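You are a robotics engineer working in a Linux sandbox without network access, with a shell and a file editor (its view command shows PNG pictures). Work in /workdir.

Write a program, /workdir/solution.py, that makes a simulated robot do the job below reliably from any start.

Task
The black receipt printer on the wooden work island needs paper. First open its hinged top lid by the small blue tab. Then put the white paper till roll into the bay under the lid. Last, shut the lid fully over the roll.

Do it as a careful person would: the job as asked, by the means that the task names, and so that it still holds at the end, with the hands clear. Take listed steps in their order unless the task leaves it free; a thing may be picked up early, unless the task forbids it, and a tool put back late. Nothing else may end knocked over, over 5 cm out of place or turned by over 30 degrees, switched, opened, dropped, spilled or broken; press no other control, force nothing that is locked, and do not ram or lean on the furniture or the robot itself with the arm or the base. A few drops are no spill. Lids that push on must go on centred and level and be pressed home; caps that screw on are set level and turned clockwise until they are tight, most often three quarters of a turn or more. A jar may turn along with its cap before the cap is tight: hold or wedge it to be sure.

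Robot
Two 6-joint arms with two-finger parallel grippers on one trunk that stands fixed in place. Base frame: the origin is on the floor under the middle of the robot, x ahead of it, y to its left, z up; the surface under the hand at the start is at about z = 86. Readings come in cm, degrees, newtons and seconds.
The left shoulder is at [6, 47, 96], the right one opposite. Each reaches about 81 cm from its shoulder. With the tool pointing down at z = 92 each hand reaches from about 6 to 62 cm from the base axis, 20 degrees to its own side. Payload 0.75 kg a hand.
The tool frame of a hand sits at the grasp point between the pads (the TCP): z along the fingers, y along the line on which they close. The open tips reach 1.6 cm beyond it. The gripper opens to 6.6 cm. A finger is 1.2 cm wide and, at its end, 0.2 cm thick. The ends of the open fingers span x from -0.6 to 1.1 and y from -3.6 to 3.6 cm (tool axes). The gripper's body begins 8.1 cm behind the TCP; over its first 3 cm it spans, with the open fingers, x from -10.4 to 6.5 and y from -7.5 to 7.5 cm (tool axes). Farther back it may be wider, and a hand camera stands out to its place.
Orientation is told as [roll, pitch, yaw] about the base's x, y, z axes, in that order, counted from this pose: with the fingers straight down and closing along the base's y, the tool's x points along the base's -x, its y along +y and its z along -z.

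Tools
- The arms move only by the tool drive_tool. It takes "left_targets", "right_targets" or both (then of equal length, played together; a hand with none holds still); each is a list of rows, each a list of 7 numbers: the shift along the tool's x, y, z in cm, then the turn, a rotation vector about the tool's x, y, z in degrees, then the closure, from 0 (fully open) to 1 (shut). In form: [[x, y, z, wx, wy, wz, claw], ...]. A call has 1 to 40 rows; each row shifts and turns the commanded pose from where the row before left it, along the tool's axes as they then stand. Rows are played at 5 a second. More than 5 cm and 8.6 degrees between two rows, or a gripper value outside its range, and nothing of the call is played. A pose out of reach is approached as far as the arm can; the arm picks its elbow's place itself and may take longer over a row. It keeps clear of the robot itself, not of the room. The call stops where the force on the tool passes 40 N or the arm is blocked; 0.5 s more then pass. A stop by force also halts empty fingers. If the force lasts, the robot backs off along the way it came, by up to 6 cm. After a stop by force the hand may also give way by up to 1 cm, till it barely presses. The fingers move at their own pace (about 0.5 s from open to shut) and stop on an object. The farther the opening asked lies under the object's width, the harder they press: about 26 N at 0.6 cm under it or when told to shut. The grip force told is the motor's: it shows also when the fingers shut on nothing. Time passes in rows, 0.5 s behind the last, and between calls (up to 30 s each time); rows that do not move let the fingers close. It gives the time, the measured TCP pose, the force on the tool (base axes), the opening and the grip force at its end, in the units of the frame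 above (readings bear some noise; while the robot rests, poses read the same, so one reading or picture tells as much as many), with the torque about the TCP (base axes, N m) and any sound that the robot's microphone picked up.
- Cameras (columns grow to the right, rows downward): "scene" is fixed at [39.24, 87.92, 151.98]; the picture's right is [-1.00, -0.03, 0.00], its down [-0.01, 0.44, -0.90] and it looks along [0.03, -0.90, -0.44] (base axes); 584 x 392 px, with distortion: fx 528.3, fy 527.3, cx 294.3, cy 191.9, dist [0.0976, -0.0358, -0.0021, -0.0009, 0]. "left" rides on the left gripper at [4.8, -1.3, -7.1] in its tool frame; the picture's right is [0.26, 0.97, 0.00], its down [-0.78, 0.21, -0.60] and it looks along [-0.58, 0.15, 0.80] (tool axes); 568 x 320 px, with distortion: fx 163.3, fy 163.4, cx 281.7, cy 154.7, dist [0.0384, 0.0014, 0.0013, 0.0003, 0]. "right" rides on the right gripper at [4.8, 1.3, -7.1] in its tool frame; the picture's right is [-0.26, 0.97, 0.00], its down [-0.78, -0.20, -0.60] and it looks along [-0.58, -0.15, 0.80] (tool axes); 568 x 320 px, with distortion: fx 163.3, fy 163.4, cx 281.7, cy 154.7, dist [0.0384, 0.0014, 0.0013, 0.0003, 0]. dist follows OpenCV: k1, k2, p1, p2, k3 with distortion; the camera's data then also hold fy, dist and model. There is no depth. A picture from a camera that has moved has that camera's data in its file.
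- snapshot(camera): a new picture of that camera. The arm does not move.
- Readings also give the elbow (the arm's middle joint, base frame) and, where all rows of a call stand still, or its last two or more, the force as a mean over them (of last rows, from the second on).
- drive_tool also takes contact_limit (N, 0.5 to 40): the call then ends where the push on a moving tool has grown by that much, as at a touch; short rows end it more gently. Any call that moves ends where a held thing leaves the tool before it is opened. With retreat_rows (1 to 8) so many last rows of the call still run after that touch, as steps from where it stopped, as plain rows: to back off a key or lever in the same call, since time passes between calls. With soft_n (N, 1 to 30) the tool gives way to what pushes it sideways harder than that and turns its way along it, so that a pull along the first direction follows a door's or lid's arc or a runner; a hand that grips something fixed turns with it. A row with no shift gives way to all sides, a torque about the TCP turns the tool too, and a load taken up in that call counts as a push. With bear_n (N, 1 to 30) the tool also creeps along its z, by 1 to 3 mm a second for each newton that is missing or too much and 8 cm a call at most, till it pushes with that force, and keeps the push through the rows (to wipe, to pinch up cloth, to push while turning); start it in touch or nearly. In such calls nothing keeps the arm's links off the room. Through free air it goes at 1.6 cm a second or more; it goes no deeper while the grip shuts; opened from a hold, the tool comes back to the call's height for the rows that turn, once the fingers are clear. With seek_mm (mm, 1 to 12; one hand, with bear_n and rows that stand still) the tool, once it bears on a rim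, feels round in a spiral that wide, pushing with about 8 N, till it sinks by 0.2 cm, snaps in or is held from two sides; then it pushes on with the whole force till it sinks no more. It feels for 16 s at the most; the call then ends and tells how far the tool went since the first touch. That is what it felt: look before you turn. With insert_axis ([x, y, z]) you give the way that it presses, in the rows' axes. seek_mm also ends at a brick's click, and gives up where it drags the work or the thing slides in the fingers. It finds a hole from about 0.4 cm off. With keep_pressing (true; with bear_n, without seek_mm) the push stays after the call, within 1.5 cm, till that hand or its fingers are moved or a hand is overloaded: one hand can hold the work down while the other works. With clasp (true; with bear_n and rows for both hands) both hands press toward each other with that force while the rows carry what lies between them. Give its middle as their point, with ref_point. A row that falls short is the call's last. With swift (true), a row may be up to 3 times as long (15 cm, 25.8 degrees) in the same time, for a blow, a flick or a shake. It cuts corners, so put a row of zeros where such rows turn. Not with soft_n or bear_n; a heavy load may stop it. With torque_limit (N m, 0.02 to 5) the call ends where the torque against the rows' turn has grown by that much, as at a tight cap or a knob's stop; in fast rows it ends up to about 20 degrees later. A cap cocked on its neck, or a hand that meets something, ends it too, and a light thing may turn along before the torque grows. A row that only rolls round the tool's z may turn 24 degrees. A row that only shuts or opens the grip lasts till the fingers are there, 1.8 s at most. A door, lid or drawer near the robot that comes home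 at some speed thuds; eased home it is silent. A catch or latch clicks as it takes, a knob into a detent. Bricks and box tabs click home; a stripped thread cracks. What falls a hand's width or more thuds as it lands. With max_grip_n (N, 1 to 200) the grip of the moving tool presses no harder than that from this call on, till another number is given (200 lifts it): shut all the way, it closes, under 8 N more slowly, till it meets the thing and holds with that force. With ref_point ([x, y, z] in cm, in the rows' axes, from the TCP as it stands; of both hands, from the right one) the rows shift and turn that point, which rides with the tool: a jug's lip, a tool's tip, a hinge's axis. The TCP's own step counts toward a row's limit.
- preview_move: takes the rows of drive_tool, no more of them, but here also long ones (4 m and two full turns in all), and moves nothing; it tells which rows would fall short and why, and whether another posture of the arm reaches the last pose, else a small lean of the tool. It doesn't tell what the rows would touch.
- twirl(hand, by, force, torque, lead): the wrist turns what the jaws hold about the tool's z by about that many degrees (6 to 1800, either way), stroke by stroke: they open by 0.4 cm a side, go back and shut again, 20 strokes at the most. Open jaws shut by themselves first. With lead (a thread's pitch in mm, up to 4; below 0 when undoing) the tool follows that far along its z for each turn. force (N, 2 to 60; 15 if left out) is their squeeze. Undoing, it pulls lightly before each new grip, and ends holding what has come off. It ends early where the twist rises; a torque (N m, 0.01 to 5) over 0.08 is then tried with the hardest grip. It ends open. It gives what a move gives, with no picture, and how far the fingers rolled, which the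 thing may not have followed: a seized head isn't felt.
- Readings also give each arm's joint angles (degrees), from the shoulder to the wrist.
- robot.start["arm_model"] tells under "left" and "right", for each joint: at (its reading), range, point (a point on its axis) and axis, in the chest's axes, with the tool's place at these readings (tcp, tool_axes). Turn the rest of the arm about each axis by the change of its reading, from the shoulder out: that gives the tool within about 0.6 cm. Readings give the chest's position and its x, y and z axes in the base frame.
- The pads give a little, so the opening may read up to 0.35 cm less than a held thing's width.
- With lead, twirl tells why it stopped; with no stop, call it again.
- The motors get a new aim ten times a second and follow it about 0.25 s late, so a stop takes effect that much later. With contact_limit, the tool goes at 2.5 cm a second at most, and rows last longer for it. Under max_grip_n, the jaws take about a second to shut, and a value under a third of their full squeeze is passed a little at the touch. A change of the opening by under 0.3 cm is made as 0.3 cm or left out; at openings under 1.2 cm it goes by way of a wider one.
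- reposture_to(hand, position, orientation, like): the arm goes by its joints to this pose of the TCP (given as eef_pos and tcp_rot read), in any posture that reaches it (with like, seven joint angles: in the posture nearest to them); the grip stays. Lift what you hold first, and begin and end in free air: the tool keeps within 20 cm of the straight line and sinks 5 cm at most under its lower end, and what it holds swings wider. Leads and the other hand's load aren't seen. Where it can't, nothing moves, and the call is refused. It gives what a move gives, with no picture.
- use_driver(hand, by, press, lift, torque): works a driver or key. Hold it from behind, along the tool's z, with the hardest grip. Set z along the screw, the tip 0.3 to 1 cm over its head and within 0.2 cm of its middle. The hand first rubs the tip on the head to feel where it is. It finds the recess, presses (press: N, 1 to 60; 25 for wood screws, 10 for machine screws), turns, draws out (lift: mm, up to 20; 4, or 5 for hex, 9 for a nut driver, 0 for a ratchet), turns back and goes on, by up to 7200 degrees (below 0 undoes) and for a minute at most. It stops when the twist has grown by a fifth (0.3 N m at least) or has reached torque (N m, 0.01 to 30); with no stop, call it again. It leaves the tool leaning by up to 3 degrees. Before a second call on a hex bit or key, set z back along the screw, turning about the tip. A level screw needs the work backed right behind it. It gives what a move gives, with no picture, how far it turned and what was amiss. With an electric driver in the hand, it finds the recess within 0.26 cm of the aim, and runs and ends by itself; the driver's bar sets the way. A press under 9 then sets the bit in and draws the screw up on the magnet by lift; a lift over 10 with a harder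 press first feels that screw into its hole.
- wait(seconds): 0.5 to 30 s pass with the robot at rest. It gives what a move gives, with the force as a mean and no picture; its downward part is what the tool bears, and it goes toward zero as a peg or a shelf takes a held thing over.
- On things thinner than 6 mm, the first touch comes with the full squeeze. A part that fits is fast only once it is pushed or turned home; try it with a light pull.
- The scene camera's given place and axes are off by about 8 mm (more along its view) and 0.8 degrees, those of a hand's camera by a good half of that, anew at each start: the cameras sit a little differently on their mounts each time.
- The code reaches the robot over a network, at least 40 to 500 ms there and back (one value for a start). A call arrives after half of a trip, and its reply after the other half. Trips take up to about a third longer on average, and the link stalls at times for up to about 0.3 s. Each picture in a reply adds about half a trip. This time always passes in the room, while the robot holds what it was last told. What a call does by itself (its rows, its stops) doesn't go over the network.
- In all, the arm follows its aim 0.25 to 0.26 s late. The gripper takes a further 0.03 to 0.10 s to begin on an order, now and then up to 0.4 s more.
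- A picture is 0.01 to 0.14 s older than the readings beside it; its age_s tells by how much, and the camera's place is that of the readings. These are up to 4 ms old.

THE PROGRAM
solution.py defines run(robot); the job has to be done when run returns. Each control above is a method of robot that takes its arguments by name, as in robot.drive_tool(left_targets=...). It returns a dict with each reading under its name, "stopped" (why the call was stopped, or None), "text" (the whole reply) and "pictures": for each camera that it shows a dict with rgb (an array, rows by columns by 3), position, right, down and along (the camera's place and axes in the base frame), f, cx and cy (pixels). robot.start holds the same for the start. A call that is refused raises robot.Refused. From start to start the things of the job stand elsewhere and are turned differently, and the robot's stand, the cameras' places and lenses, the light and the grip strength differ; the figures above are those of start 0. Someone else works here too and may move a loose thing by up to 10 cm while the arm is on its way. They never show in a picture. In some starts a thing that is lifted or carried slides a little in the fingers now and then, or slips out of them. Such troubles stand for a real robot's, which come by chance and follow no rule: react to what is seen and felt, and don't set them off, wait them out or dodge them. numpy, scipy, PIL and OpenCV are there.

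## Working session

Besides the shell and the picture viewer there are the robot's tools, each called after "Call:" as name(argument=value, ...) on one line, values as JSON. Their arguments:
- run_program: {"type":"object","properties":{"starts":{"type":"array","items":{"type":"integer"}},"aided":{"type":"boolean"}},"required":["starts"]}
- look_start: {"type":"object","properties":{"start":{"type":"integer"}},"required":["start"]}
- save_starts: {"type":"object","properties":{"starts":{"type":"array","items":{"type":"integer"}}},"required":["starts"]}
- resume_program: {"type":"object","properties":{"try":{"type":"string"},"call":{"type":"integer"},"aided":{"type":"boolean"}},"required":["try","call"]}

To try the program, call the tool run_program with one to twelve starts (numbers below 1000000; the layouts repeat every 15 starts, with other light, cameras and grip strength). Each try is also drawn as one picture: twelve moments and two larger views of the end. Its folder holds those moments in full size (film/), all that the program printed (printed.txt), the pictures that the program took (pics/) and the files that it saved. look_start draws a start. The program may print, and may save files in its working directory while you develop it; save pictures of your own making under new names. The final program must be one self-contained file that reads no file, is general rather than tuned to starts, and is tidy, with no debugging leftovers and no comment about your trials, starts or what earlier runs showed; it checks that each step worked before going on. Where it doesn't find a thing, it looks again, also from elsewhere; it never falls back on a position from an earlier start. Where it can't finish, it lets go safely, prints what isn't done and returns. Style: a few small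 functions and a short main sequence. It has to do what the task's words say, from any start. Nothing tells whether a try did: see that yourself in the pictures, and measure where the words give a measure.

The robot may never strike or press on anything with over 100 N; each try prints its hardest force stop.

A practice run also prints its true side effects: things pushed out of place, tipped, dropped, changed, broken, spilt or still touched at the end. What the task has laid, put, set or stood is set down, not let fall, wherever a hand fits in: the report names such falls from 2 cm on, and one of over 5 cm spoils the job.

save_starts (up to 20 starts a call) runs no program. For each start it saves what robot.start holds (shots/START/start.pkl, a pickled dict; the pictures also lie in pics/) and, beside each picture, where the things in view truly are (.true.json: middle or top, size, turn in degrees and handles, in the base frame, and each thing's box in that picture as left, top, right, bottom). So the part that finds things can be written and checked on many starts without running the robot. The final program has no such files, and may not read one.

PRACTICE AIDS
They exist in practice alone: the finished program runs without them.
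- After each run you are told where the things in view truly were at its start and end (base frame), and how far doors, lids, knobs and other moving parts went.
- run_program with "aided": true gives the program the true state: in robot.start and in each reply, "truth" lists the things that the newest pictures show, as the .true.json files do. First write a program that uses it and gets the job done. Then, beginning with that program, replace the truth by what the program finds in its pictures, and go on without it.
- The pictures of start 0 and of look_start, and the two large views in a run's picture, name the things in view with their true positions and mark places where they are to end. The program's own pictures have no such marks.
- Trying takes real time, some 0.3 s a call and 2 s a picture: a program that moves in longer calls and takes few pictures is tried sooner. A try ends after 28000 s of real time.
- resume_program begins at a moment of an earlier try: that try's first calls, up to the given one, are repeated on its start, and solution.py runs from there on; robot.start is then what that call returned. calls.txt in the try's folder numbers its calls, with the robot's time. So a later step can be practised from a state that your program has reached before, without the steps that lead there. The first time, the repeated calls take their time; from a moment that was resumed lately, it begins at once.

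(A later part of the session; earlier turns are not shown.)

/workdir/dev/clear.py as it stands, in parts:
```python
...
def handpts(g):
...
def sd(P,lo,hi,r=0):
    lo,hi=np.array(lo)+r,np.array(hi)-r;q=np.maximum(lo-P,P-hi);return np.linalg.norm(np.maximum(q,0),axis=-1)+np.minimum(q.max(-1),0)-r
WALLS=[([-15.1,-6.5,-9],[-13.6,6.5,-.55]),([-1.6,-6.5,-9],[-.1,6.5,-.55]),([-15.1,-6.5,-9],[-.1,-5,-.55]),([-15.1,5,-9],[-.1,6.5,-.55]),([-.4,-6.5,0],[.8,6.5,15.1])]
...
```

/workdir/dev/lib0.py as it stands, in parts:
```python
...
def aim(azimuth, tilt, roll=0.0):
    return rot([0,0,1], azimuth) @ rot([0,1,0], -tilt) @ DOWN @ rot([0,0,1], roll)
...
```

Call:
run_program(starts=[0,1,2,3,4,5,6,7,8,9,10,11], aided=true)

```text
start 0: the program ran to its end; ended at 25 s after 14 calls; force stops 0; side effects: none; picture: runs/019_start0/film.png
truly, at the start (base frame, cm): receipt printer lid middle [57.6, 0.9, 95.5], turned to -0.0 degrees (shut 0.0, open 95.0); till roll middle [52.1, -17.6, 88.8], turned 99.0 degrees; receipt print button middle [55.4, -7.7, 91.9], slid to -0.0 (shut 0.0, open 0.3); receipt printer middle [51.2, -1.1, 90.4], turned -90.0 degrees
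truly, at the end (base frame, cm): receipt printer lid middle [57.6, 0.9, 95.5], turned to -0.0 degrees (shut 0.0, open 95.0); till roll middle [52.1, -17.6, 88.8], turned 99.0 degrees; maker stamp middle [80.0, 27.0, 96.6], slid to -0.0 (shut 0.0, open 1.6); balm applicator middle [68.0, -51.0, 90.4], turned 90.0 degrees; stamp guide middle [80.0, 25.5, 91.0], turned 180.0 degrees; clutch bag middle [72.0, -20.0, 88.0], turned 90.0 degrees; glue spreader middle [82.0, -51.0, 90.4], turned 90.0 degrees; leather patch middle [74.0, 10.0, 86.3], turned 90.0 degrees; suede clutch middle [90.0, -20.0, 88.0], turned 90.0 degrees; balm tin middle [68.0, -63.0, 87.2], turned 90.0 degrees; leather patch middle [84.0, 10.0, 86.3], turned 90.0 degrees; glue tin middle [82.0, -63.0, 87.2], turned 90.0 degrees; wool dauber middle [96.0, -51.0, 90.4], turned 90.0 degrees; receipt printer middle [51.2, -1.1, 90.4], turned -90.0 degrees; dye tin middle [96.0, -63.0, 87.2], turned 90.0 degrees; wooden mallet middle [110.0, 27.0, 89.0], turned 90.0 degrees
truly, parts that move: receipt printer lid turns from 0 (shut) to 95 (open) degrees: -0 at the start, -0 to -0 on the way, -0 at the end; receipt print button slides from 0 (shut) to 3 (open) mm: -0 at the start, -0 to -0 on the way, -0 at the end; maker stamp slides from 0 (shut) to 16 (open) mm: -0 at the start, -0 to -0 on the way, -0 at the end
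60:21 23:34 | 31:31 34:35 37:34 41:34 45:30 || 61:7 24:23 | 32:34 35:31 37:29 40:28 45:27 ||

start 1: the program ran to its end; ended at 27 s after 14 calls; force stops 0; side effects: none; picture: runs/019_start1/film.png
truly, at the start (base frame, cm): receipt printer lid middle [57.6, 5.9, 95.5], turned to -0.0 degrees (shut 0.0, open 95.0); till roll middle [46.8, -20.0, 88.8], turned -84.0 degrees
truly, at the end (base frame, cm): receipt printer lid middle [57.6, 5.9, 95.5], turned to -0.0 degrees (shut 0.0, open 95.0); till roll middle [46.8, -20.0, 88.8], turned -84.0 degrees; maker stamp middle [80.0, 32.0, 96.6], slid to -0.0 (shut 0.0, open 1.6); balm applicator middle [68.0, -46.0, 90.4], turned 90.0 degrees; stamp guide middle [80.0, 30.5, 91.0], turned 180.0 degrees; glue spreader middle [82.0, -46.0, 90.4], turned 90.0 degrees; clutch bag middle [72.0, -15.0, 88.0], turned 90.0 degrees; balm tin middle [68.0, -58.0, 87.2], turned 90.0 degrees; leather patch middle [74.0, 15.0, 86.3], turned 90.0 degrees; glue tin middle [82.0, -58.0, 87.2], turned 90.0 degrees; leather patch middle [84.0, 15.0, 86.3], turned 90.0 degrees; wool dauber middle [96.0, -46.0, 90.4], turned 90.0 degrees; suede clutch middle [90.0, -15.0, 88.0], turned 90.0 degrees; receipt printer middle [51.2, 3.9, 90.4], turned -90.0 degrees; receipt print button middle [55.4, -2.7, 91.9], slid to -0.0 (shut 0.0, open 0.3); dye tin middle [96.0, -58.0, 87.2], turned 90.0 degrees
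truly, parts that move: receipt printer lid turns from 0 (shut) to 95 (open) degrees: -0 at the start, -0 to -0 on the way, -0 at the end; maker stamp slides from 0 (shut) to 16 (open) mm: -0 at the start, -0 to -0 on the way, -0 at the end; receipt print button slides from 0 (shut) to 3 (open) mm: -0 at the start, -0 to -0 on the way, -0 at the end
61:19 23:27 | 31:34 34:33 37:31 40:30 44:29 || 60:19 24:29 | 30:32 34:24 37:31 40:30 44:29 ||

start 2: the program ran to its end; ended at 26 s after 14 calls; force stops 0; side effects: none; picture: runs/019_start2/film.png
truly, at the start (base frame, cm): receipt printer lid middle [57.6, 5.9, 95.5], turned to -0.0 degrees (shut 0.0, open 95.0); till roll middle [51.4, -23.6, 88.8], turned 62.0 degrees
truly, at the end (base frame, cm): receipt printer lid middle [57.6, 5.9, 95.5], turned to -0.0 degrees (shut 0.0, open 95.0); till roll middle [51.4, -23.6, 88.8], turned 62.0 degrees; maker stamp middle [80.0, 32.0, 96.6], slid to -0.0 (shut 0.0, open 1.6); balm applicator middle [68.0, -46.0, 90.4], turned 90.0 degrees; stamp guide middle [80.0, 30.5, 91.0], turned 180.0 degrees; glue spreader middle [82.0, -46.0, 90.4], turned 90.0 degrees; clutch bag middle [72.0, -15.0, 88.0], turned 90.0 degrees; balm tin middle [68.0, -58.0, 87.2], turned 90.0 degrees; leather patch middle [74.0, 15.0, 86.3], turned 90.0 degrees; glue tin middle [82.0, -58.0, 87.2], turned 90.0 degrees; leather patch middle [84.0, 15.0, 86.3], turned 90.0 degrees; wool dauber middle [96.0, -46.0, 90.4], turned 90.0 degrees; suede clutch middle [90.0, -15.0, 88.0], turned 90.0 degrees; receipt printer middle [51.2, 3.9, 90.4], turned -90.0 degrees; dye tin middle [96.0, -58.0, 87.2], turned 90.0 degrees; wooden mallet middle [110.0, 32.0, 89.0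], turned 90.0 degrees
truly, parts that move: receipt printer lid turns from 0 (shut) to 95 (open) degrees: -0 at the start, -0 to -0 on the way, -0 at the end; maker stamp slides from 0 (shut) to 16 (open) mm: -0 at the start, -0 to -0 on the way, -0 at the end
60:21 24:34 | 31:24 34:33 37:33 41:24 45:31 || 60:20 24:28 | 31:31 34:32 37:30 40:29 44:29 ||

start 3: the program ran to its end; ended at 24 s after 14 calls; force stops 0; side effects: none; picture: runs/019_start3/film.png
truly, at the start (base frame, cm): receipt printer lid middle [57.6, 5.9, 95.5], turned to -0.0 degrees (shut 0.0, open 95.0); till roll middle [39.3, -12.2, 88.8], turned 127.0 degrees
truly, at the end (base frame, cm): receipt printer lid middle [57.6, 5.9, 95.5], turned to -0.0 degrees (shut 0.0, open 95.0); till roll middle [39.3, -12.2, 88.8], turned 127.0 degrees; maker stamp middle [80.0, 32.0, 96.6], slid to -0.0 (shut 0.0, open 1.6); balm applicator middle [68.0, -46.0, 90.4], turned 90.0 degrees; stamp guide middle [80.0, 30.5, 91.0], turned 180.0 degrees; glue spreader middle [82.0, -46.0, 90.4], turned 90.0 degrees; clutch bag middle [72.0, -15.0, 88.0], turned 90.0 degrees; balm tin middle [68.0, -58.0, 87.2], turned 90.0 degrees; glue tin middle [82.0, -58.0, 87.2], turned 90.0 degrees; leather patch middle [84.0, 15.0, 86.3], turned 90.0 degrees; wool dauber middle [96.0, -46.0, 90.4], turned 90.0 degrees; suede clutch middle [90.0, -15.0, 88.0], turned 90.0 degrees; receipt printer middle [51.2, 3.9, 90.4], turned -90.0 degrees; receipt print button middle [55.4, -2.7, 91.9], slid to -0.0 (shut 0.0, open 0.3); dye tin middle [96.0, -58.0, 87.2], turned 90.0 degrees; wooden mallet middle [110.0, 32.0, 89.0], turned 90.0 degrees
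truly, parts that move: receipt printer lid turns from 0 (shut) to 95 (open) degrees: -0 at the start, -0 to -0 on the way, -0 at the end; maker stamp slides from 0 (shut) to 16 (open) mm: -0 at the start, -0 to -0 on the way, -0 at the end; receipt print button slides from 0 (shut) to 3 (open) mm: -0 at the start, -0 to -0 on the way, -0 at the end
60:24 23:34 | 31:34 34:38 37:37 40:35 44:32 || 61:19 25:28 | 31:34 34:31 37:31 41:30 44:26 ||

start 4: the program ran to its end; ended at 27 s after 14 calls; force stops 0; side effects: none; picture: runs/019_start4/film.png
truly, at the start (base frame, cm): receipt printer lid middle [57.6, 5.9, 95.5], turned to -0.0 degrees (shut 0.0, open 95.0); till roll middle [53.4, -22.7, 88.8], turned -15.0 degrees
truly, at the end (base frame, cm): receipt printer lid middle [57.6, 5.9, 95.5], turned to -0.0 degrees (shut 0.0, open 95.0); till roll middle [53.4, -22.7, 88.8], turned -15.0 degrees; maker stamp middle [80.0, 32.0, 96.6], slid to -0.0 (shut 0.0, open 1.6); balm applicator middle [68.0, -46.0, 90.4], turned 90.0 degrees; stamp guide middle [80.0, 30.5, 91.0], turned 180.0 degrees; glue spreader middle [82.0, -46.0, 90.4], turned 90.0 degrees; clutch bag middle [72.0, -15.0, 88.0], turned 90.0 degrees; balm tin middle [68.0, -58.0, 87.2], turned 90.0 degrees; glue tin middle [82.0, -58.0, 87.2], turned 90.0 degrees; leather patch middle [84.0, 15.0, 86.3], turned 90.0 degrees; wool dauber middle [96.0, -46.0, 90.4], turned 90.0 degrees; suede clutch middle [90.0, -15.0, 88.0], turned 90.0 degrees; receipt print button middle [55.4, -2.7, 91.9], slid to -0.0 (shut 0.0, open 0.3); receipt printer middle [51.2, 3.9, 90.4], turned -90.0 degrees; dye tin middle [96.0, -58.0, 87.2], turned 90.0 degrees; wooden mallet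 middle [110.0, 32.0, 89.0], turned 90.0 degrees
truly, parts that move: receipt printer lid turns from 0 (shut) to 95 (open) degrees: -0 at the start, -0 to -0 on the way, -0 at the end; maker stamp slides from 0 (shut) to 16 (open) mm: -0 at the start, -0 to -0 on the way, -0 at the end; receipt print button slides from 0 (shut) to 3 (open) mm: -0 at the start, -0 to -0 on the way, -0 at the end
60:21 24:32 | 31:34 34:23 38:32 40:30 44:25 || 59:22 25:35 | 31:35 34:35 37:34 40:33 43:31 ||

start 5: the program ran to its end; ended at 29 s after 14 calls; force stops 0; side effects: none; picture: runs/019_start5/film.png
truly, at the start (base frame, cm): receipt printer lid middle [62.6, 5.9, 95.5], turned to -0.0 degrees (shut 0.0, open 95.0); till roll middle [47.8, -19.8, 88.8], turned 70.0 degrees
truly, at the end (base frame, cm): receipt printer lid middle [62.6, 5.9, 95.5], turned to -0.0 degrees (shut 0.0, open 95.0); till roll middle [47.8, -19.8, 88.8], turned 70.0 degrees; balm applicator middle [73.0, -46.0, 90.4], turned 90.0 degrees; maker stamp middle [85.0, 32.0, 96.6], slid to -0.0 (shut 0.0, open 1.6); stamp guide middle [85.0, 30.5, 91.0], turned 180.0 degrees; glue spreader middle [87.0, -46.0, 90.4], turned 90.0 degrees; balm tin middle [73.0, -58.0, 87.2], turned 90.0 degrees; clutch bag middle [77.0, -15.0, 88.0], turned 90.0 degrees; leather patch middle [79.0, 15.0, 86.3], turned 90.0 degrees; glue tin middle [87.0, -58.0, 87.2], turned 90.0 degrees; leather patch middle [89.0, 15.0, 86.3], turned 90.0 degrees; receipt printer middle [56.2, 3.9, 90.4], turned -90.0 degrees; wool dauber middle [101.0, -46.0, 90.4], turned 90.0 degrees; suede clutch middle [95.0, -15.0, 88.0], turned 90.0 degrees; dye tin middle [101.0, -58.0, 87.2], turned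 90.0 degrees
truly, parts that move: receipt printer lid turns from 0 (shut) to 95 (open) degrees: -0 at the start, -0 to -0 on the way, -0 at the end; maker stamp slides from 0 (shut) to 16 (open) mm: -0 at the start, -0 to -0 on the way, -0 at the end
61:22 23:35 | 31:36 34:20 37:33 40:30 44:31 || 61:22 23:36 | 31:38 34:34 38:35 40:33 44:30 ||

start 6: the program ran to its end; ended at 27 s after 14 calls; force stops 0; side effects: none; picture: runs/019_start6/film.png
truly, at the start (base frame, cm): receipt printer lid middle [57.6, 10.9, 95.5], turned to -0.0 degrees (shut 0.0, open 95.0); till roll middle [42.9, -11.6, 88.8], turned -151.0 degrees
truly, at the end (base frame, cm): receipt printer lid middle [57.6, 10.9, 95.5], turned to -0.0 degrees (shut 0.0, open 95.0); till roll middle [42.9, -11.6, 88.8], turned -151.0 degrees; maker stamp middle [80.0, 37.0, 96.6], slid to -0.0 (shut 0.0, open 1.6); balm applicator middle [68.0, -41.0, 90.4], turned 90.0 degrees; stamp guide middle [80.0, 35.5, 91.0], turned 180.0 degrees; glue spreader middle [82.0, -41.0, 90.4], turned 90.0 degrees; balm tin middle [68.0, -53.0, 87.2], turned 90.0 degrees; leather patch middle [74.0, 20.0, 86.3], turned 90.0 degrees; glue tin middle [82.0, -53.0, 87.2], turned 90.0 degrees; leather patch middle [84.0, 20.0, 86.3], turned 90.0 degrees; clutch bag middle [72.0, -10.0, 88.0], turned 90.0 degrees; wool dauber middle [96.0, -41.0, 90.4], turned 90.0 degrees; receipt printer middle [51.2, 8.9, 90.4], turned -90.0 degrees; dye tin middle [96.0, -53.0, 87.2], turned 90.0 degrees; suede clutch middle [90.0, -10.0, 88.0], turned 90.0 degrees; crepe suede brush middle [110.0, -40.0, 87.6], turned 90.0 degrees
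truly, parts that move: receipt printer lid turns from 0 (shut) to 95 (open) degrees: -0 at the start, -0 to -0 on the way, -0 at the end; maker stamp slides from 0 (shut) to 16 (open) mm: -0 at the start, -0 to -0 on the way, -0 at the end
61:23 23:16 | 31:37 34:39 38:36 40:22 44:32 || 61:20 25:32 | 31:36 34:34 37:32 40:30 44:28 ||

start 7: the program ran to its end; ended at 25 s after 14 calls; force stops 0; side effects: none; picture: runs/019_start7/film.png
truly, at the start (base frame, cm): receipt printer lid middle [57.6, 10.9, 95.5], turned to -0.0 degrees (shut 0.0, open 95.0); till roll middle [51.0, -11.9, 88.8], turned 48.0 degrees
truly, at the end (base frame, cm): receipt printer lid middle [57.6, 10.9, 95.5], turned to -0.0 degrees (shut 0.0, open 95.0); till roll middle [51.0, -11.9, 88.8], turned 48.0 degrees; maker stamp middle [80.0, 37.0, 96.6], slid to -0.0 (shut 0.0, open 1.6); balm applicator middle [68.0, -41.0, 90.4], turned 90.0 degrees; stamp guide middle [80.0, 35.5, 91.0], turned 180.0 degrees; glue spreader middle [82.0, -41.0, 90.4], turned 90.0 degrees; balm tin middle [68.0, -53.0, 87.2], turned 90.0 degrees; leather patch middle [74.0, 20.0, 86.3], turned 90.0 degrees; glue tin middle [82.0, -53.0, 87.2], turned 90.0 degrees; leather patch middle [84.0, 20.0, 86.3], turned 90.0 degrees; clutch bag middle [72.0, -10.0, 88.0], turned 90.0 degrees; wool dauber middle [96.0, -41.0, 90.4], turned 90.0 degrees; receipt printer middle [51.2, 8.9, 90.4], turned -90.0 degrees; dye tin middle [96.0, -53.0, 87.2], turned 90.0 degrees; suede clutch middle [90.0, -10.0, 88.0], turned 90.0 degrees; receipt print button middle [55.4, 2.3, 91.9], slid to -0.0 (shut 0.0, open 0.3)
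truly, parts that move: receipt printer lid turns from 0 (shut) to 95 (open) degrees: -0 at the start, -0 to -0 on the way, -0 at the end; maker stamp slides from 0 (shut) to 16 (open) mm: -0 at the start, -0 to -0 on the way, -0 at the end; receipt print button slides from 0 (shut) to 3 (open) mm: -0 at the start, -0 to -0 on the way, -0 at the end
60:20 23:31 | 31:28 34:32 37:18 40:27 45:29 || 60:20 23:30 | 32:36 34:34 37:31 40:26 44:31 ||

start 8: the program ran to its end; ended at 27 s after 14 calls; force stops 0; side effects: none; picture: runs/019_start8/film.png
truly, at the start (base frame, cm): receipt printer lid middle [57.6, 5.9, 95.5], turned to -0.0 degrees (shut 0.0, open 95.0); till roll middle [38.8, -22.9, 88.8], turned 38.0 degrees
truly, at the end (base frame, cm): receipt printer lid middle [57.6, 5.9, 95.5], turned to -0.0 degrees (shut 0.0, open 95.0); till roll middle [38.8, -22.9, 88.8], turned 38.0 degrees; maker stamp middle [80.0, 32.0, 96.6], slid to -0.0 (shut 0.0, open 1.6); balm applicator middle [68.0, -46.0, 90.4], turned 90.0 degrees; stamp guide middle [80.0, 30.5, 91.0], turned 180.0 degrees; glue spreader middle [82.0, -46.0, 90.4], turned 90.0 degrees; clutch bag middle [72.0, -15.0, 88.0], turned 90.0 degrees; balm tin middle [68.0, -58.0, 87.2], turned 90.0 degrees; leather patch middle [74.0, 15.0, 86.3], turned 90.0 degrees; glue tin middle [82.0, -58.0, 87.2], turned 90.0 degrees; leather patch middle [84.0, 15.0, 86.3], turned 90.0 degrees; wool dauber middle [96.0, -46.0, 90.4], turned 90.0 degrees; suede clutch middle [90.0, -15.0, 88.0], turned 90.0 degrees; receipt printer middle [51.2, 3.9, 90.4], turned -90.0 degrees; receipt print button middle [55.4, -2.7, 91.9], slid to -0.0 (shut 0.0, open 0.3); dye tin middle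 [96.0, -58.0, 87.2], turned 90.0 degrees
truly, parts that move: receipt printer lid turns from 0 (shut) to 95 (open) degrees: -0 at the start, -0 to -0 on the way, -0 at the end; maker stamp slides from 0 (shut) to 16 (open) mm: -0 at the start, -0 to -0 on the way, -0 at the end; receipt print button slides from 0 (shut) to 3 (open) mm: -0 at the start, -0 to -0 on the way, -0 at the end
60:21 24:30 | 31:35 34:33 37:32 40:32 44:29 || 61:22 24:36 | 31:37 34:36 37:35 40:33 44:28 ||

start 9: the program ran to its end; ended at 24 s after 14 calls; force stops 0; side effects: none; picture: runs/019_start9/film.png
truly, at the start (base frame, cm): receipt printer lid middle [57.6, 5.9, 95.5], turned to -0.0 degrees (shut 0.0, open 95.0); till roll middle [43.8, -22.6, 88.8], turned -95.0 degrees
truly, at the end (base frame, cm): receipt printer lid middle [57.6, 5.9, 95.5], turned to -0.0 degrees (shut 0.0, open 95.0); till roll middle [43.8, -22.6, 88.8], turned -95.0 degrees; maker stamp middle [80.0, 32.0, 96.6], slid to -0.0 (shut 0.0, open 1.6); balm applicator middle [68.0, -46.0, 90.4], turned 90.0 degrees; stamp guide middle [80.0, 30.5, 91.0], turned 180.0 degrees; glue spreader middle [82.0, -46.0, 90.4], turned 90.0 degrees; clutch bag middle [72.0, -15.0, 88.0], turned 90.0 degrees; balm tin middle [68.0, -58.0, 87.2], turned 90.0 degrees; leather patch middle [74.0, 15.0, 86.3], turned 90.0 degrees; glue tin middle [82.0, -58.0, 87.2], turned 90.0 degrees; leather patch middle [84.0, 15.0, 86.3], turned 90.0 degrees; wool dauber middle [96.0, -46.0, 90.4], turned 90.0 degrees; suede clutch middle [90.0, -15.0, 88.0], turned 90.0 degrees; receipt printer middle [51.2, 3.9, 90.4], turned -90.0 degrees; receipt print button middle [55.4, -2.7, 91.9], slid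 to -0.0 (shut 0.0, open 0.3); dye tin middle [96.0, -58.0, 87.2], turned 90.0 degrees
truly, parts that move: receipt printer lid turns from 0 (shut) to 95 (open) degrees: -0 at the start, -0 to -0 on the way, -0 at the end; maker stamp slides from 0 (shut) to 16 (open) mm: -0 at the start, -0 to -0 on the way, -0 at the end; receipt print button slides from 0 (shut) to 3 (open) mm: -0 at the start, -0 to -0 on the way, -0 at the end
61:20 23:36 | 31:37 34:36 38:34 40:24 44:31 || 61:21 22:35 | 30:31 34:30 37:34 40:31 44:29 ||

start 10: the program ran to its end; ended at 26 s after 14 calls; force stops 0; side effects: none; picture: runs/019_start10/film.png
truly, at the start (base frame, cm): receipt printer lid middle [57.6, 15.9, 95.5], turned to -0.0 degrees (shut 0.0, open 95.0); till roll middle [49.4, -16.6, 88.8], turned 7.0 degrees
truly, at the end (base frame, cm): receipt printer lid middle [57.6, 15.9, 95.5], turned to -0.0 degrees (shut 0.0, open 95.0); till roll middle [49.4, -16.6, 88.8], turned 7.0 degrees; balm applicator middle [68.0, -36.0, 90.4], turned 90.0 degrees; maker stamp middle [80.0, 42.0, 96.6], slid to -0.0 (shut 0.0, open 1.6); stamp guide middle [80.0, 40.5, 91.0], turned 180.0 degrees; balm tin middle [68.0, -48.0, 87.2], turned 90.0 degrees; glue spreader middle [82.0, -36.0, 90.4], turned 90.0 degrees; leather patch middle [74.0, 25.0, 86.3], turned 90.0 degrees; glue tin middle [82.0, -48.0, 87.2], turned 90.0 degrees; leather patch middle [84.0, 25.0, 86.3], turned 90.0 degrees; receipt printer middle [51.2, 13.9, 90.4], turned -90.0 degrees; wool dauber middle [96.0, -36.0, 90.4], turned 90.0 degrees; receipt print button middle [55.4, 7.3, 91.9], slid to -0.0 (shut 0.0, open 0.3); dye tin middle [96.0, -48.0, 87.2], turned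 90.0 degrees; clutch bag middle [72.0, -5.0, 88.0], turned 90.0 degrees; suede clutch middle [90.0, -5.0, 88.0], turned 90.0 degrees
truly, parts that move: receipt printer lid turns from 0 (shut) to 95 (open) degrees: -0 at the start, -0 to -0 on the way, -0 at the end; maker stamp slides from 0 (shut) to 16 (open) mm: -0 at the start, -0 to -0 on the way, -0 at the end; receipt print button slides from 0 (shut) to 3 (open) mm: -0 at the start, -0 to -0 on the way, -0 at the end
61:20 24:32 | 31:32 35:32 38:30 41:12 44:24 || 61:22 23:35 | 30:34 33:34 37:34 40:31 44:29 ||

start 11: the program ran to its end; ended at 29 s after 14 calls; force stops 0; side effects: none; picture: runs/019_start11/film.png
truly, at the start (base frame, cm): receipt printer lid middle [57.6, 5.9, 95.5], turned to -0.0 degrees (shut 0.0, open 95.0); till roll middle [45.1, -17.1, 88.8], turned 77.0 degrees
truly, at the end (base frame, cm): receipt printer lid middle [57.6, 5.9, 95.5], turned to -0.0 degrees (shut 0.0, open 95.0); till roll middle [45.1, -17.1, 88.8], turned 77.0 degrees; maker stamp middle [80.0, 32.0, 96.6], slid to -0.0 (shut 0.0, open 1.6); balm applicator middle [68.0, -46.0, 90.4], turned 90.0 degrees; stamp guide middle [80.0, 30.5, 91.0], turned 180.0 degrees; glue spreader middle [82.0, -46.0, 90.4], turned 90.0 degrees; clutch bag middle [72.0, -15.0, 88.0], turned 90.0 degrees; balm tin middle [68.0, -58.0, 87.2], turned 90.0 degrees; leather patch middle [74.0, 15.0, 86.3], turned 90.0 degrees; glue tin middle [82.0, -58.0, 87.2], turned 90.0 degrees; leather patch middle [84.0, 15.0, 86.3], turned 90.0 degrees; wool dauber middle [96.0, -46.0, 90.4], turned 90.0 degrees; suede clutch middle [90.0, -15.0, 88.0], turned 90.0 degrees; receipt printer middle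 [51.2, 3.9, 90.4], turned -90.0 degrees; receipt print button middle [55.4, -2.7, 91.9], slid to -0.0 (shut 0.0, open 0.3); dye tin middle [96.0, -58.0, 87.2], turned 90.0 degrees
truly, parts that move: receipt printer lid turns from 0 (shut) to 95 (open) degrees: -0 at the start, -0 to -0 on the way, -0 at the end; maker stamp slides from 0 (shut) to 16 (open) mm: -0 at the start, -0 to -0 on the way, -0 at the end; receipt print button slides from 0 (shut) to 3 (open) mm: -0 at the start, -0 to -0 on the way, -0 at the end
61:20 24:32 | 31:37 34:35 38:33 40:32 44:30 || 59:23 24:35 | 31:24 33:35 38:34 41:31 44:28 ||
```

```bash
cd /workdir/dev && cat > clear3.py <<'E'
from clear import *
HP=handpts(3.15); nf=17*4*4
def solve(H,az,c,drop,depth=1.6,reach=57.0):
    T=np.r_[c,-7.9+5.7-depth+drop]+.4*np.array([np.cos(np.radians(az)),np.sin(np.radians(az)),0])
    for tilt in np.arange(26,70,.5):
        R=aim(az,tilt)
        if np.linalg.norm(T+H-R@[.33,0,21.6]-[6,47,96])<reach: break
    Q=(HP-[.33,0,1.6])@R.T
    return min(sd(T+Q,*w,r=.2).min() for w in WALLS),tilt
def need(H,az,c):
    for drop in np.arange(-1,2.6,.1):
        cl,t=solve(H,az,c,drop)
        if cl>0: break
    return round(float(drop),1),float(t)
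HS=([65.4,.9,95.4],[70.4,5.9,95.4],[65.4,5.9,95.4],[70.4,10.9,95.4],[65.4,10.9,95.4])
for az in (-15,-22,-30,-38,-45,-52,-60):
    res=[(max(need(H,az,c)[0] for H in HS[:2]),c) for c in [(x,y) for x in (-9,-8.4,-7.8,-7.2,-6.6,-6) for y in (-1.4,-1.0)]]
    c=min(res)[1]; print(az,c,[need(H,az,c) for H in HS], 'off by .5:',[need(HS[1],az,np.add(c,d))[0] for d in ((.5,0),(-.5,0),(0,.5),(0,-.5))])
E
python3 clear3.py
```

```text
-15 (-8.4, -1.0) [(1.4, 50.0), (1.3, 49.0), (0.8, 37.0), (0.6, 38.0), (0.9, 27.0)] off by .5: [1.4, 1.4, 1.6, 2.5]
-22 (-8.4, -1.0) [(1.3, 46.5), (1.3, 46.5), (0.2, 34.5), (0.3, 36.5), (0.9, 26.0)] off by .5: [1.4, 1.5, 1.5, 2.0]
-30 (-8.4, -1.0) [(1.3, 44.0), (1.4, 45.0), (0.4, 33.5), (0.6, 36.0), (0.1, 26.0)] off by .5: [1.8, 1.6, 1.5, 1.5]
-38 (-7.8, -1.0) [(1.1, 44.0), (1.3, 46.0), (0.2, 34.0), (0.6, 37.5), (-0.7, 26.0)] off by .5: [1.9, 1.4, 1.6, 1.9]
-45 (-8.4, -1.4) [(1.6, 44.0), (1.7, 46.0), (0.7, 34.0), (1.2, 37.5), (0.2, 26.0)] off by .5: [1.9, 2.0, 1.6, 1.8]
-52 (-8.4, -1.0) [(1.6, 43.5), (1.9, 47.0), (1.0, 34.0), (1.3, 38.5), (0.3, 26.0)] off by .5: [2.0, 2.1, 1.8, 2.0]
-60 (-8.4, -1.0) [(1.9, 45.5), (2.1, 50.0), (1.1, 36.0), (1.6, 41.5), (0.6, 27.5)] off by .5: [2.5, 2.3, 2.1, 2.2]
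```

```bash
cd /workdir && cat src/a_base.py && cat src/c_arm.py
```

```text
"""Load the receipt printer: lift its lid by the blue tab, put the till roll in, press the lid shut.

Lengths are in cm and angles in degrees. Places on the printer are given in its own frame: the
origin is the middle of the lid's hinge, x points from the tab to the hinge and z is up.
"""
from dataclasses import dataclass, replace
from itertools import product

import cv2
import numpy as np
from scipy.ndimage import map_coordinates
from scipy.spatial.transform import Rotation

X, Y, Z = np.eye(3)
DOWN = np.diag([-1.0, 1.0, -1.0])

# The arms: link lengths, the wrist's distance from the shoulder, the fingers' ends in the tool frame.
UPPER_ARM, FOREARM, HAND = 30.58, 30.0, 20.0
STRETCHED, REACH = 55.5, 59.6
FINGERTIP = np.array([0.33, 0.0, 1.6])
LEFT_TIP = FINGERTIP + 3.3 * Y
HOME, HOME_JOINTS = np.array([24.0, 0.0, 20.0]), [0, -19, 0, 91, 0, 109, 0]

# The printer as rounded boxes (low corner, high corner, edge radius), and the roll.
PARTS = {
    "body": ((-15.1, -6.5, -9.15), (-0.1, 6.5, -0.5), 0.75),
    "tray": ((-28.65, -5.0, -9.1), (-14.5, 5.0, -7.1), 0.3),
    "keypad": ((-14.05, -10.5, -9.1), (-4.05, -6.0, -4.1), 0.3),
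    "lid": ((-15.1, -6.5, -0.35), (-0.1, 6.5, 0.75), 0.3),
    "tab": ((-17.2, -2.55, -0.1), (-15.1, 2.55, 0.7), 0.2),
    "display": ((-15.16, -3.0, -4.02), (-15.1, 3.0, -2.02), 0.01),
}
WALLS = (((-15.1, -6.5, -9.15), (-13.6, 6.5, -0.5)), ((-1.6, -6.5, -9.15), (-0.1, 6.5, -0.5)),
         ((-15.1, 5.0, -9.15), (-0.1, 6.5, -0.5)), ((-15.1, -6.5, -9.15), (-0.1, -5.0, -0.5)))
TAB, DISPLAY = np.array([-16.15, 0.0, 0.4]), np.array([-15.1, 0.0, -3.0])
BAY, RELAY = np.array([-7.6, 0.0, -5.0]), np.array([-24.0, -11.5, -6.5])
HINGE_HEIGHT, TABLE_HEIGHT = 9.4, 86.0
WIDE_OPEN, HALF_OPEN = 85, 62
ROLL_RADIUS, CORE_RADIUS, ROLL_LENGTH = 3.1, 0.55, 5.7

DARK, BLUE, GREEN, WHITE = range(4)
WOOD_COLOUR = np.array([1.2, 1.0, 0.77])
GOOD_FIT, GOOD_ROLL_FIT = 0.55, 0.66


class Failed(Exception):
    """A step that could not be done."""


def unit(vector):
    return np.asarray(vector) / np.linalg.norm(vector, axis=-1, keepdims=True)


def turn(vector):
    return Rotation.from_rotvec(np.radians(vector)).as_matrix()


def turn_vector(axes):
    return np.degrees(Rotation.from_matrix(axes).as_rotvec())


def bearing(vector):
    return np.degrees(np.arctan2(vector[1], vector[0]))


@dataclass
class Thing:
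    """A rigid pose, with the lid's angle for the printer and how well a picture bore it out."""
    place: np.ndarray
    axes: np.ndarray
    lid: float = 0.0
    score: float = 0.0

    def at(self, local):
        return self.place + np.asarray(local) @ self.axes.T

    def local(self, point):
        return (point - self.place) @ self.axes

    def on_lid(self, local, angle):
        return self.at(turn(angle * Y) @ local)

    def holds(self, other):
        """Another thing's pose in this one's frame."""
        return Thing(self.local(other.place), self.axes.T @ other.axes)

    def carries(self, other):
        """The pose of a thing that is given in this one's frame."""
        return Thing(self.at(other.place), self.axes @ other.axes)

    def moved(self, step, pivot):
        spin = turn(step[3:6])
        place = pivot + spin @ (self.place - pivot) + step[:3]
        return Thing(place, spin @ self.axes, self.lid + step[6])

    def levelled(self):
        return replace(self, axes=turn(bearing(self.axes[:, 0]) * Z))


# ---------------------------------------------------------------- moving

def forearm_axes(joints):
    return turn(joints[0] * Z) @ turn((joints[1] + joints[2]) * Y)


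def split_move(start, end, claw):
    """Rows of drive_tool from one tool pose to another."""
    shift, spin = end.place - start.place, turn_vector(start.axes.T @ end.axes)
    count = int(max(np.linalg.norm(shift) / 4.8, np.linalg.norm(spin) / 8.4)) + 1
    return [[*(shift / count @ start.axes @ turn(spin * i / count)), *(spin / count), claw] for i in range(count)]


class Arm:
    """One arm, led by goals: the TCP's place, then the tool's swing, tilt and roll.

    With these three at zero the tool points down; tilt leans it away from the shoulder and swing
    turns it out of the arm's plane. Two errors are made up for: the joints trail their command
    by their friction, and the true hand is turned and shifted against its readings.
    """

    def __init__(self, robot, side):
        self.robot, self.side, self.reply, self.other = robot, side, robot.start, None
        self.shoulder = np.array([6.0, 47.0 if side == "left" else -47.0, 96.0])
        self.claw, self.clicked, self.load = 0.0, False, None
        self.skew, self.shift, self.lens_shift = np.zeros((3, 3))
        self.finger_score = GOOD_FIT
        self.extra_lag = np.zeros((2, 3))
        self.path = [np.zeros(6)]
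        self.restart(self.reading())

    def restart(self, command):
        """Go on from a commanded pose that the robot has set, with the angles of the nearest goal."""
        self.command, self.resting = command, self.joints(command)
        self.heading, self.droop = np.zeros((2, 3))
        place = command.place + self.shift
        self.goal = np.r_[place, min(self.path, key=lambda goal: np.linalg.norm(goal[:3] - place))[3:]]

    def read(self, name):
        return self.reply[f"{self.side}_{name}"]

    def reading(self):
        axes = Rotation.from_euler("xyz", self.read("tcp_rot"), degrees=True).as_matrix() @ DOWN
        return Thing(np.array(self.read("eef_pos"), float), axes)

    def tool(self):
        """Where the hand truly is."""
        read = self.reading()
        return Thing(read.place + self.shift, self.skewing(read) @ read.axes)

    def joints(self, tool):
        """The waist, shoulder and elbow angles that go with a tool pose."""
        wrist = tool.at(-HAND * Z) - self.shoulder
        cosine = (wrist @ wrist - UPPER_ARM ** 2 - FOREARM ** 2) / (2 * UPPER_ARM * FOREARM)
        elbow = np.arccos(np.clip(cosine, -1, 1))
        inner = np.arctan2(FOREARM * np.sin(elbow), UPPER_ARM + FOREARM * np.cos(elbow))
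        return np.r_[bearing(wrist), np.degrees([np.arctan2(np.hypot(*wrist[:2]), wrist[2]) - inner, elbow])]

    def wrist(self, joints):
        upper = turn(joints[0] * Z) @ turn(joints[1] * Y)
        return self.shoulder + UPPER_ARM * upper[:, 2] + FOREARM * forearm_axes(joints)[:, 2]

    def wrist_axes(self, tool):
        """The axes of the three wrist joints at a tool pose, in the posture nearest to the present one."""
        _, across, along = forearm_axes(self.joints(tool)).T
        pitch, present = np.cross(along, tool.axes[:, 2]), turn(-self.read("joint angles")[4] * along) @ across
        return np.c_[along, unit(pitch * np.sign(pitch @ present) + 0.1 * present), tool.axes[:, 2]]

    def skewing(self, tool):
        return turn(self.wrist_axes(tool) @ self.skew)

    def facing(self, place):
        return bearing(place - self.shift - self.shoulder)

    def axes_for(self, goal):
        swing, tilt, roll = goal[3:]
        return turn((self.facing(goal[:3]) + swing) * Z) @ turn(-tilt * Y) @ DOWN @ turn(roll * Z)

    def reading_for(self, goal):
        """What the arm must read at a goal. The skew is left in where the wrist is nearly straight."""
        axes = self.axes_for(goal)
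        tool = Thing(goal[:3] - self.shift, axes)
        along, _, tip = self.wrist_axes(tool).T
        share = np.clip(3 * np.linalg.norm(np.cross(along, tip)) - 0.7, 0, 1)
        for _ in range(3):
            tool.axes = turn(-share * self.wrist_axes(tool) @ self.skew) @ axes
        return tool

    def stretch(self, goal):
        return np.linalg.norm(self.reading_for(goal).at(-HAND * Z) - self.shoulder)

    def pose(self, place, tilt, swing=0.0, roll=0.0, point=np.zeros(3)):
        """The goal that puts a point of the tool at a place, with more tilt if the reach needs it."""
        goal = np.r_[place, swing, tilt, roll]
        for _ in range(12):
            tool, before = self.reading_for(goal), goal.copy()
            goal[:3] = place - self.skewing(tool) @ tool.axes @ point
            goal[4] = np.clip(goal[4] + 3 * (self.stretch(goal) - REACH), tilt, max(tilt, 85))
            if np.allclose(goal, before, atol=0.03):
                break
        return goal

    def lag(self, joints, heading):
        """How far each joint trails its command when it last moved that way."""
        lever = np.hypot(*(self.wrist(joints) - self.shoulder)[:2])
        usual = np.where(heading > 0, [0.12, 1.4 - 0.028 * lever, 0.45], [-0.12, -0.047 * lever, -0.5])
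        return abs(heading) * (usual + np.where(heading > 0, *self.extra_lag))

    def commands_for(self, goal, stair):
        """The tool poses to command for the next goal on a path.

        Near full stretch, the friction of a shoulder and an elbow that turn against each other reads
        as a force that would stop the arm. There they move in turns, in stairs that go up first.
        """
        tool = self.reading_for(goal)
        change = self.joints(replace(tool, place=tool.place - self.droop)) - self.resting
        stretched = self.stretch(goal) > STRETCHED
        if stretched and abs(change[2]) < 0.8:
            change -= change[2] * np.array([0, -0.5, 1])
        change *= (change * self.heading > 0) | (abs(change) > [0.07, 0.12, 0.2])
        count, steps = 1, [change]
        if stretched and change[1] * change[2] < 0:
            count = int(abs(change[1:]).min() / stair) + 1
            steps = np.array([change < 0, [0, 0, 0], change > 0, [0, 0, 0]]) * change / count
        for _ in range(count):
            hand = forearm_axes(self.resting + change / count).T @ tool.axes
            for step in steps:
                for joints in self.lead(step, stretched):
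                    axes = forearm_axes(joints) @ hand
                    yield Thing(self.wrist(joints) + HAND * axes[:, 2], axes)

    def lead(self, step, stretched):
        """The joint angles to command for a step; joints that turn back take up their slack first."""
        heading = np.where(step, np.sign(step), self.heading)
        if stretched and step[1:].any():
            heading[1:] = np.sign(step[1:].sum())
        stops = [self.resting] if np.any(heading != self.heading) else []
        self.resting, self.heading = self.resting + step, heading
        return [stop + self.lag(stop, heading) for stop in stops + [self.resting]]

    def drive(self, rows):
        for first in range(0, len(rows), 40):
            chunk = np.array(rows[first:first + 40], float).tolist()
            self.reply = self.other.reply = self.robot.drive_tool(**{f"{self.side}_targets": chunk})
            self.clicked |= "click" in self.reply["text"]
            if self.reply["stopped"]:
                self.other.restart(self.other.reading())
            if self.reply["stopped"] or "out of reach" in self.reply["text"]:
                self.restart(self.reading())
                raise Failed(f"the {self.side} arm stopped: {self.reply['stopped'] or 'out of reach'}")

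    def move(self, *goals, speed=2.5):
        """Go through the goals in straight lines, at that many cm a row."""
        rows, self.path = [], [self.goal]
        for goal in goals:
            gap = goal - self.goal
            count = int(max(np.linalg.norm(gap[:3]) / speed, np.linalg.norm(gap[3:]) / min(7, 6 * speed))) + 1
            for share in np.linspace(0, 1, count + 1)[1:]:
                self.path.append(self.goal + share * gap)
                for command in self.commands_for(self.path[-1], speed):
                    rows += split_move(self.command, command, self.claw)
                    self.command = command
            self.goal = goal
        self.drive(rows)

    def rise(self, height, speed=1.0):
        swing, tilt, roll = self.goal[3:]
        self.move(self.pose(self.goal[:3] + height * Z, tilt, swing, roll), speed=speed)

    def at_home(self):
        return np.linalg.norm(self.reading().place - self.shoulder - HOME) < 3

    def go_home(self):
        """From free air to a pose beside the work, out of the scene camera's way."""
        if self.at_home():
            return
        place, excess = self.shoulder + HOME, self.stretch(self.goal) - STRETCHED
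        if excess > 0:
            self.move(self.goal - np.r_[1.1 * excess * turn(self.facing(self.goal[:3]) * Z) @ X, 0, 0, 0])
        self.reply = self.other.reply = self.robot.reposture_to(
            hand=self.side, position=place.tolist(), orientation=[0, 0, 0], like=HOME_JOINTS)
        self.path = [np.zeros(6)]
        self.restart(self.reading() if self.reply["stopped"] else Thing(place, DOWN))

    def settle(self, tolerance=0.18):
        """In free air, close in on the goal by the readings."""
        for _ in range(4):
            read, wanted = self.reading(), self.reading_for(self.goal)
            self.resting = self.joints(read)
            lag = self.joints(self.command) - self.resting
            surprise = np.clip(lag - self.lag(self.resting, self.heading), -0.6, 0.6)
            self.extra_lag += 0.8 * surprise * [self.heading > 0, self.heading < 0]
            self.droop = HAND * (read.axes - wanted.axes)[:, 2]
            if np.linalg.norm(read.place - wanted.place) < tolerance:
                break
            self.move(self.goal, speed=0.7)

    def grip(self, claw):
        self.claw = claw
        self.drive([[0, 0, 0, 0, 0, 0, claw]] * 3)

    def holding(self):
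        return 5.0 < self.read("opening") < 6.4 and self.read("grasp_force") > 3

    def look(self):
        """A view from the hand's camera at its true place, with the fingers left out."""
        view, read = View(self.robot.snapshot(camera=self.side)["pictures"][self.side]), self.reading()
        view.place, view.axes = read.local(view.place), view.axes @ read.axes
        if self.read("opening") > 6.5:
            guess = Thing(-self.lens_shift, np.eye(3))
            fingers = fit(view, finger_outline, guess, [0.5, 0.5, 0.5, 0, 0, 0, 0])
            if fingers.score > self.finger_score:
                self.lens_shift, self.finger_score = -fingers.place, fingers.score
        view.place += self.lens_shift
        finger = np.array([(-0.6, -0.5, 2.1), (1.3, -0.5, 2.1), (1.3, 0.6, 2.1), (2.7, 2.3, -3.8),
                           (-1.7, -0.1, -4.0), (-2.3, 0.0, -6.5), (3.2, 3.2, -5.0)])
        for side in (-1, 1):
            view.hide((finger + Y * self.read("opening") / 2) * [1, side, 1])
        tool = self.tool()
        view.place, view.axes = tool.at(view.place), view.axes @ tool.axes.T
        return view

    def calibrate(self, view, seen, known):
        """Learn the hand's skew and shift from a thing of known pose and the pose it had in the view."""
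        tool, axes = self.tool(), self.wrist_axes(self.reading())
        spin, change = turn_vector(known.axes @ seen.axes.T), known.at(seen.local(tool.place)) - tool.place
        if np.linalg.norm(self.shift + change) > 6:
            self.skew, self.shift, self.goal = 0 * self.skew, 0 * self.shift, self.goal - np.r_[self.shift, 0, 0, 0]
            raise Failed("the printer is not where it was")
        self.skew = self.skew + np.linalg.solve(axes.T @ axes + 0.02 * np.eye(3), axes.T @ spin)
        self.shift, self.goal = self.shift + change, self.goal + np.r_[change, 0, 0, 0]
        view.place, view.axes = known.at(seen.local(view.place)), view.axes @ seen.axes @ known.axes.T
```

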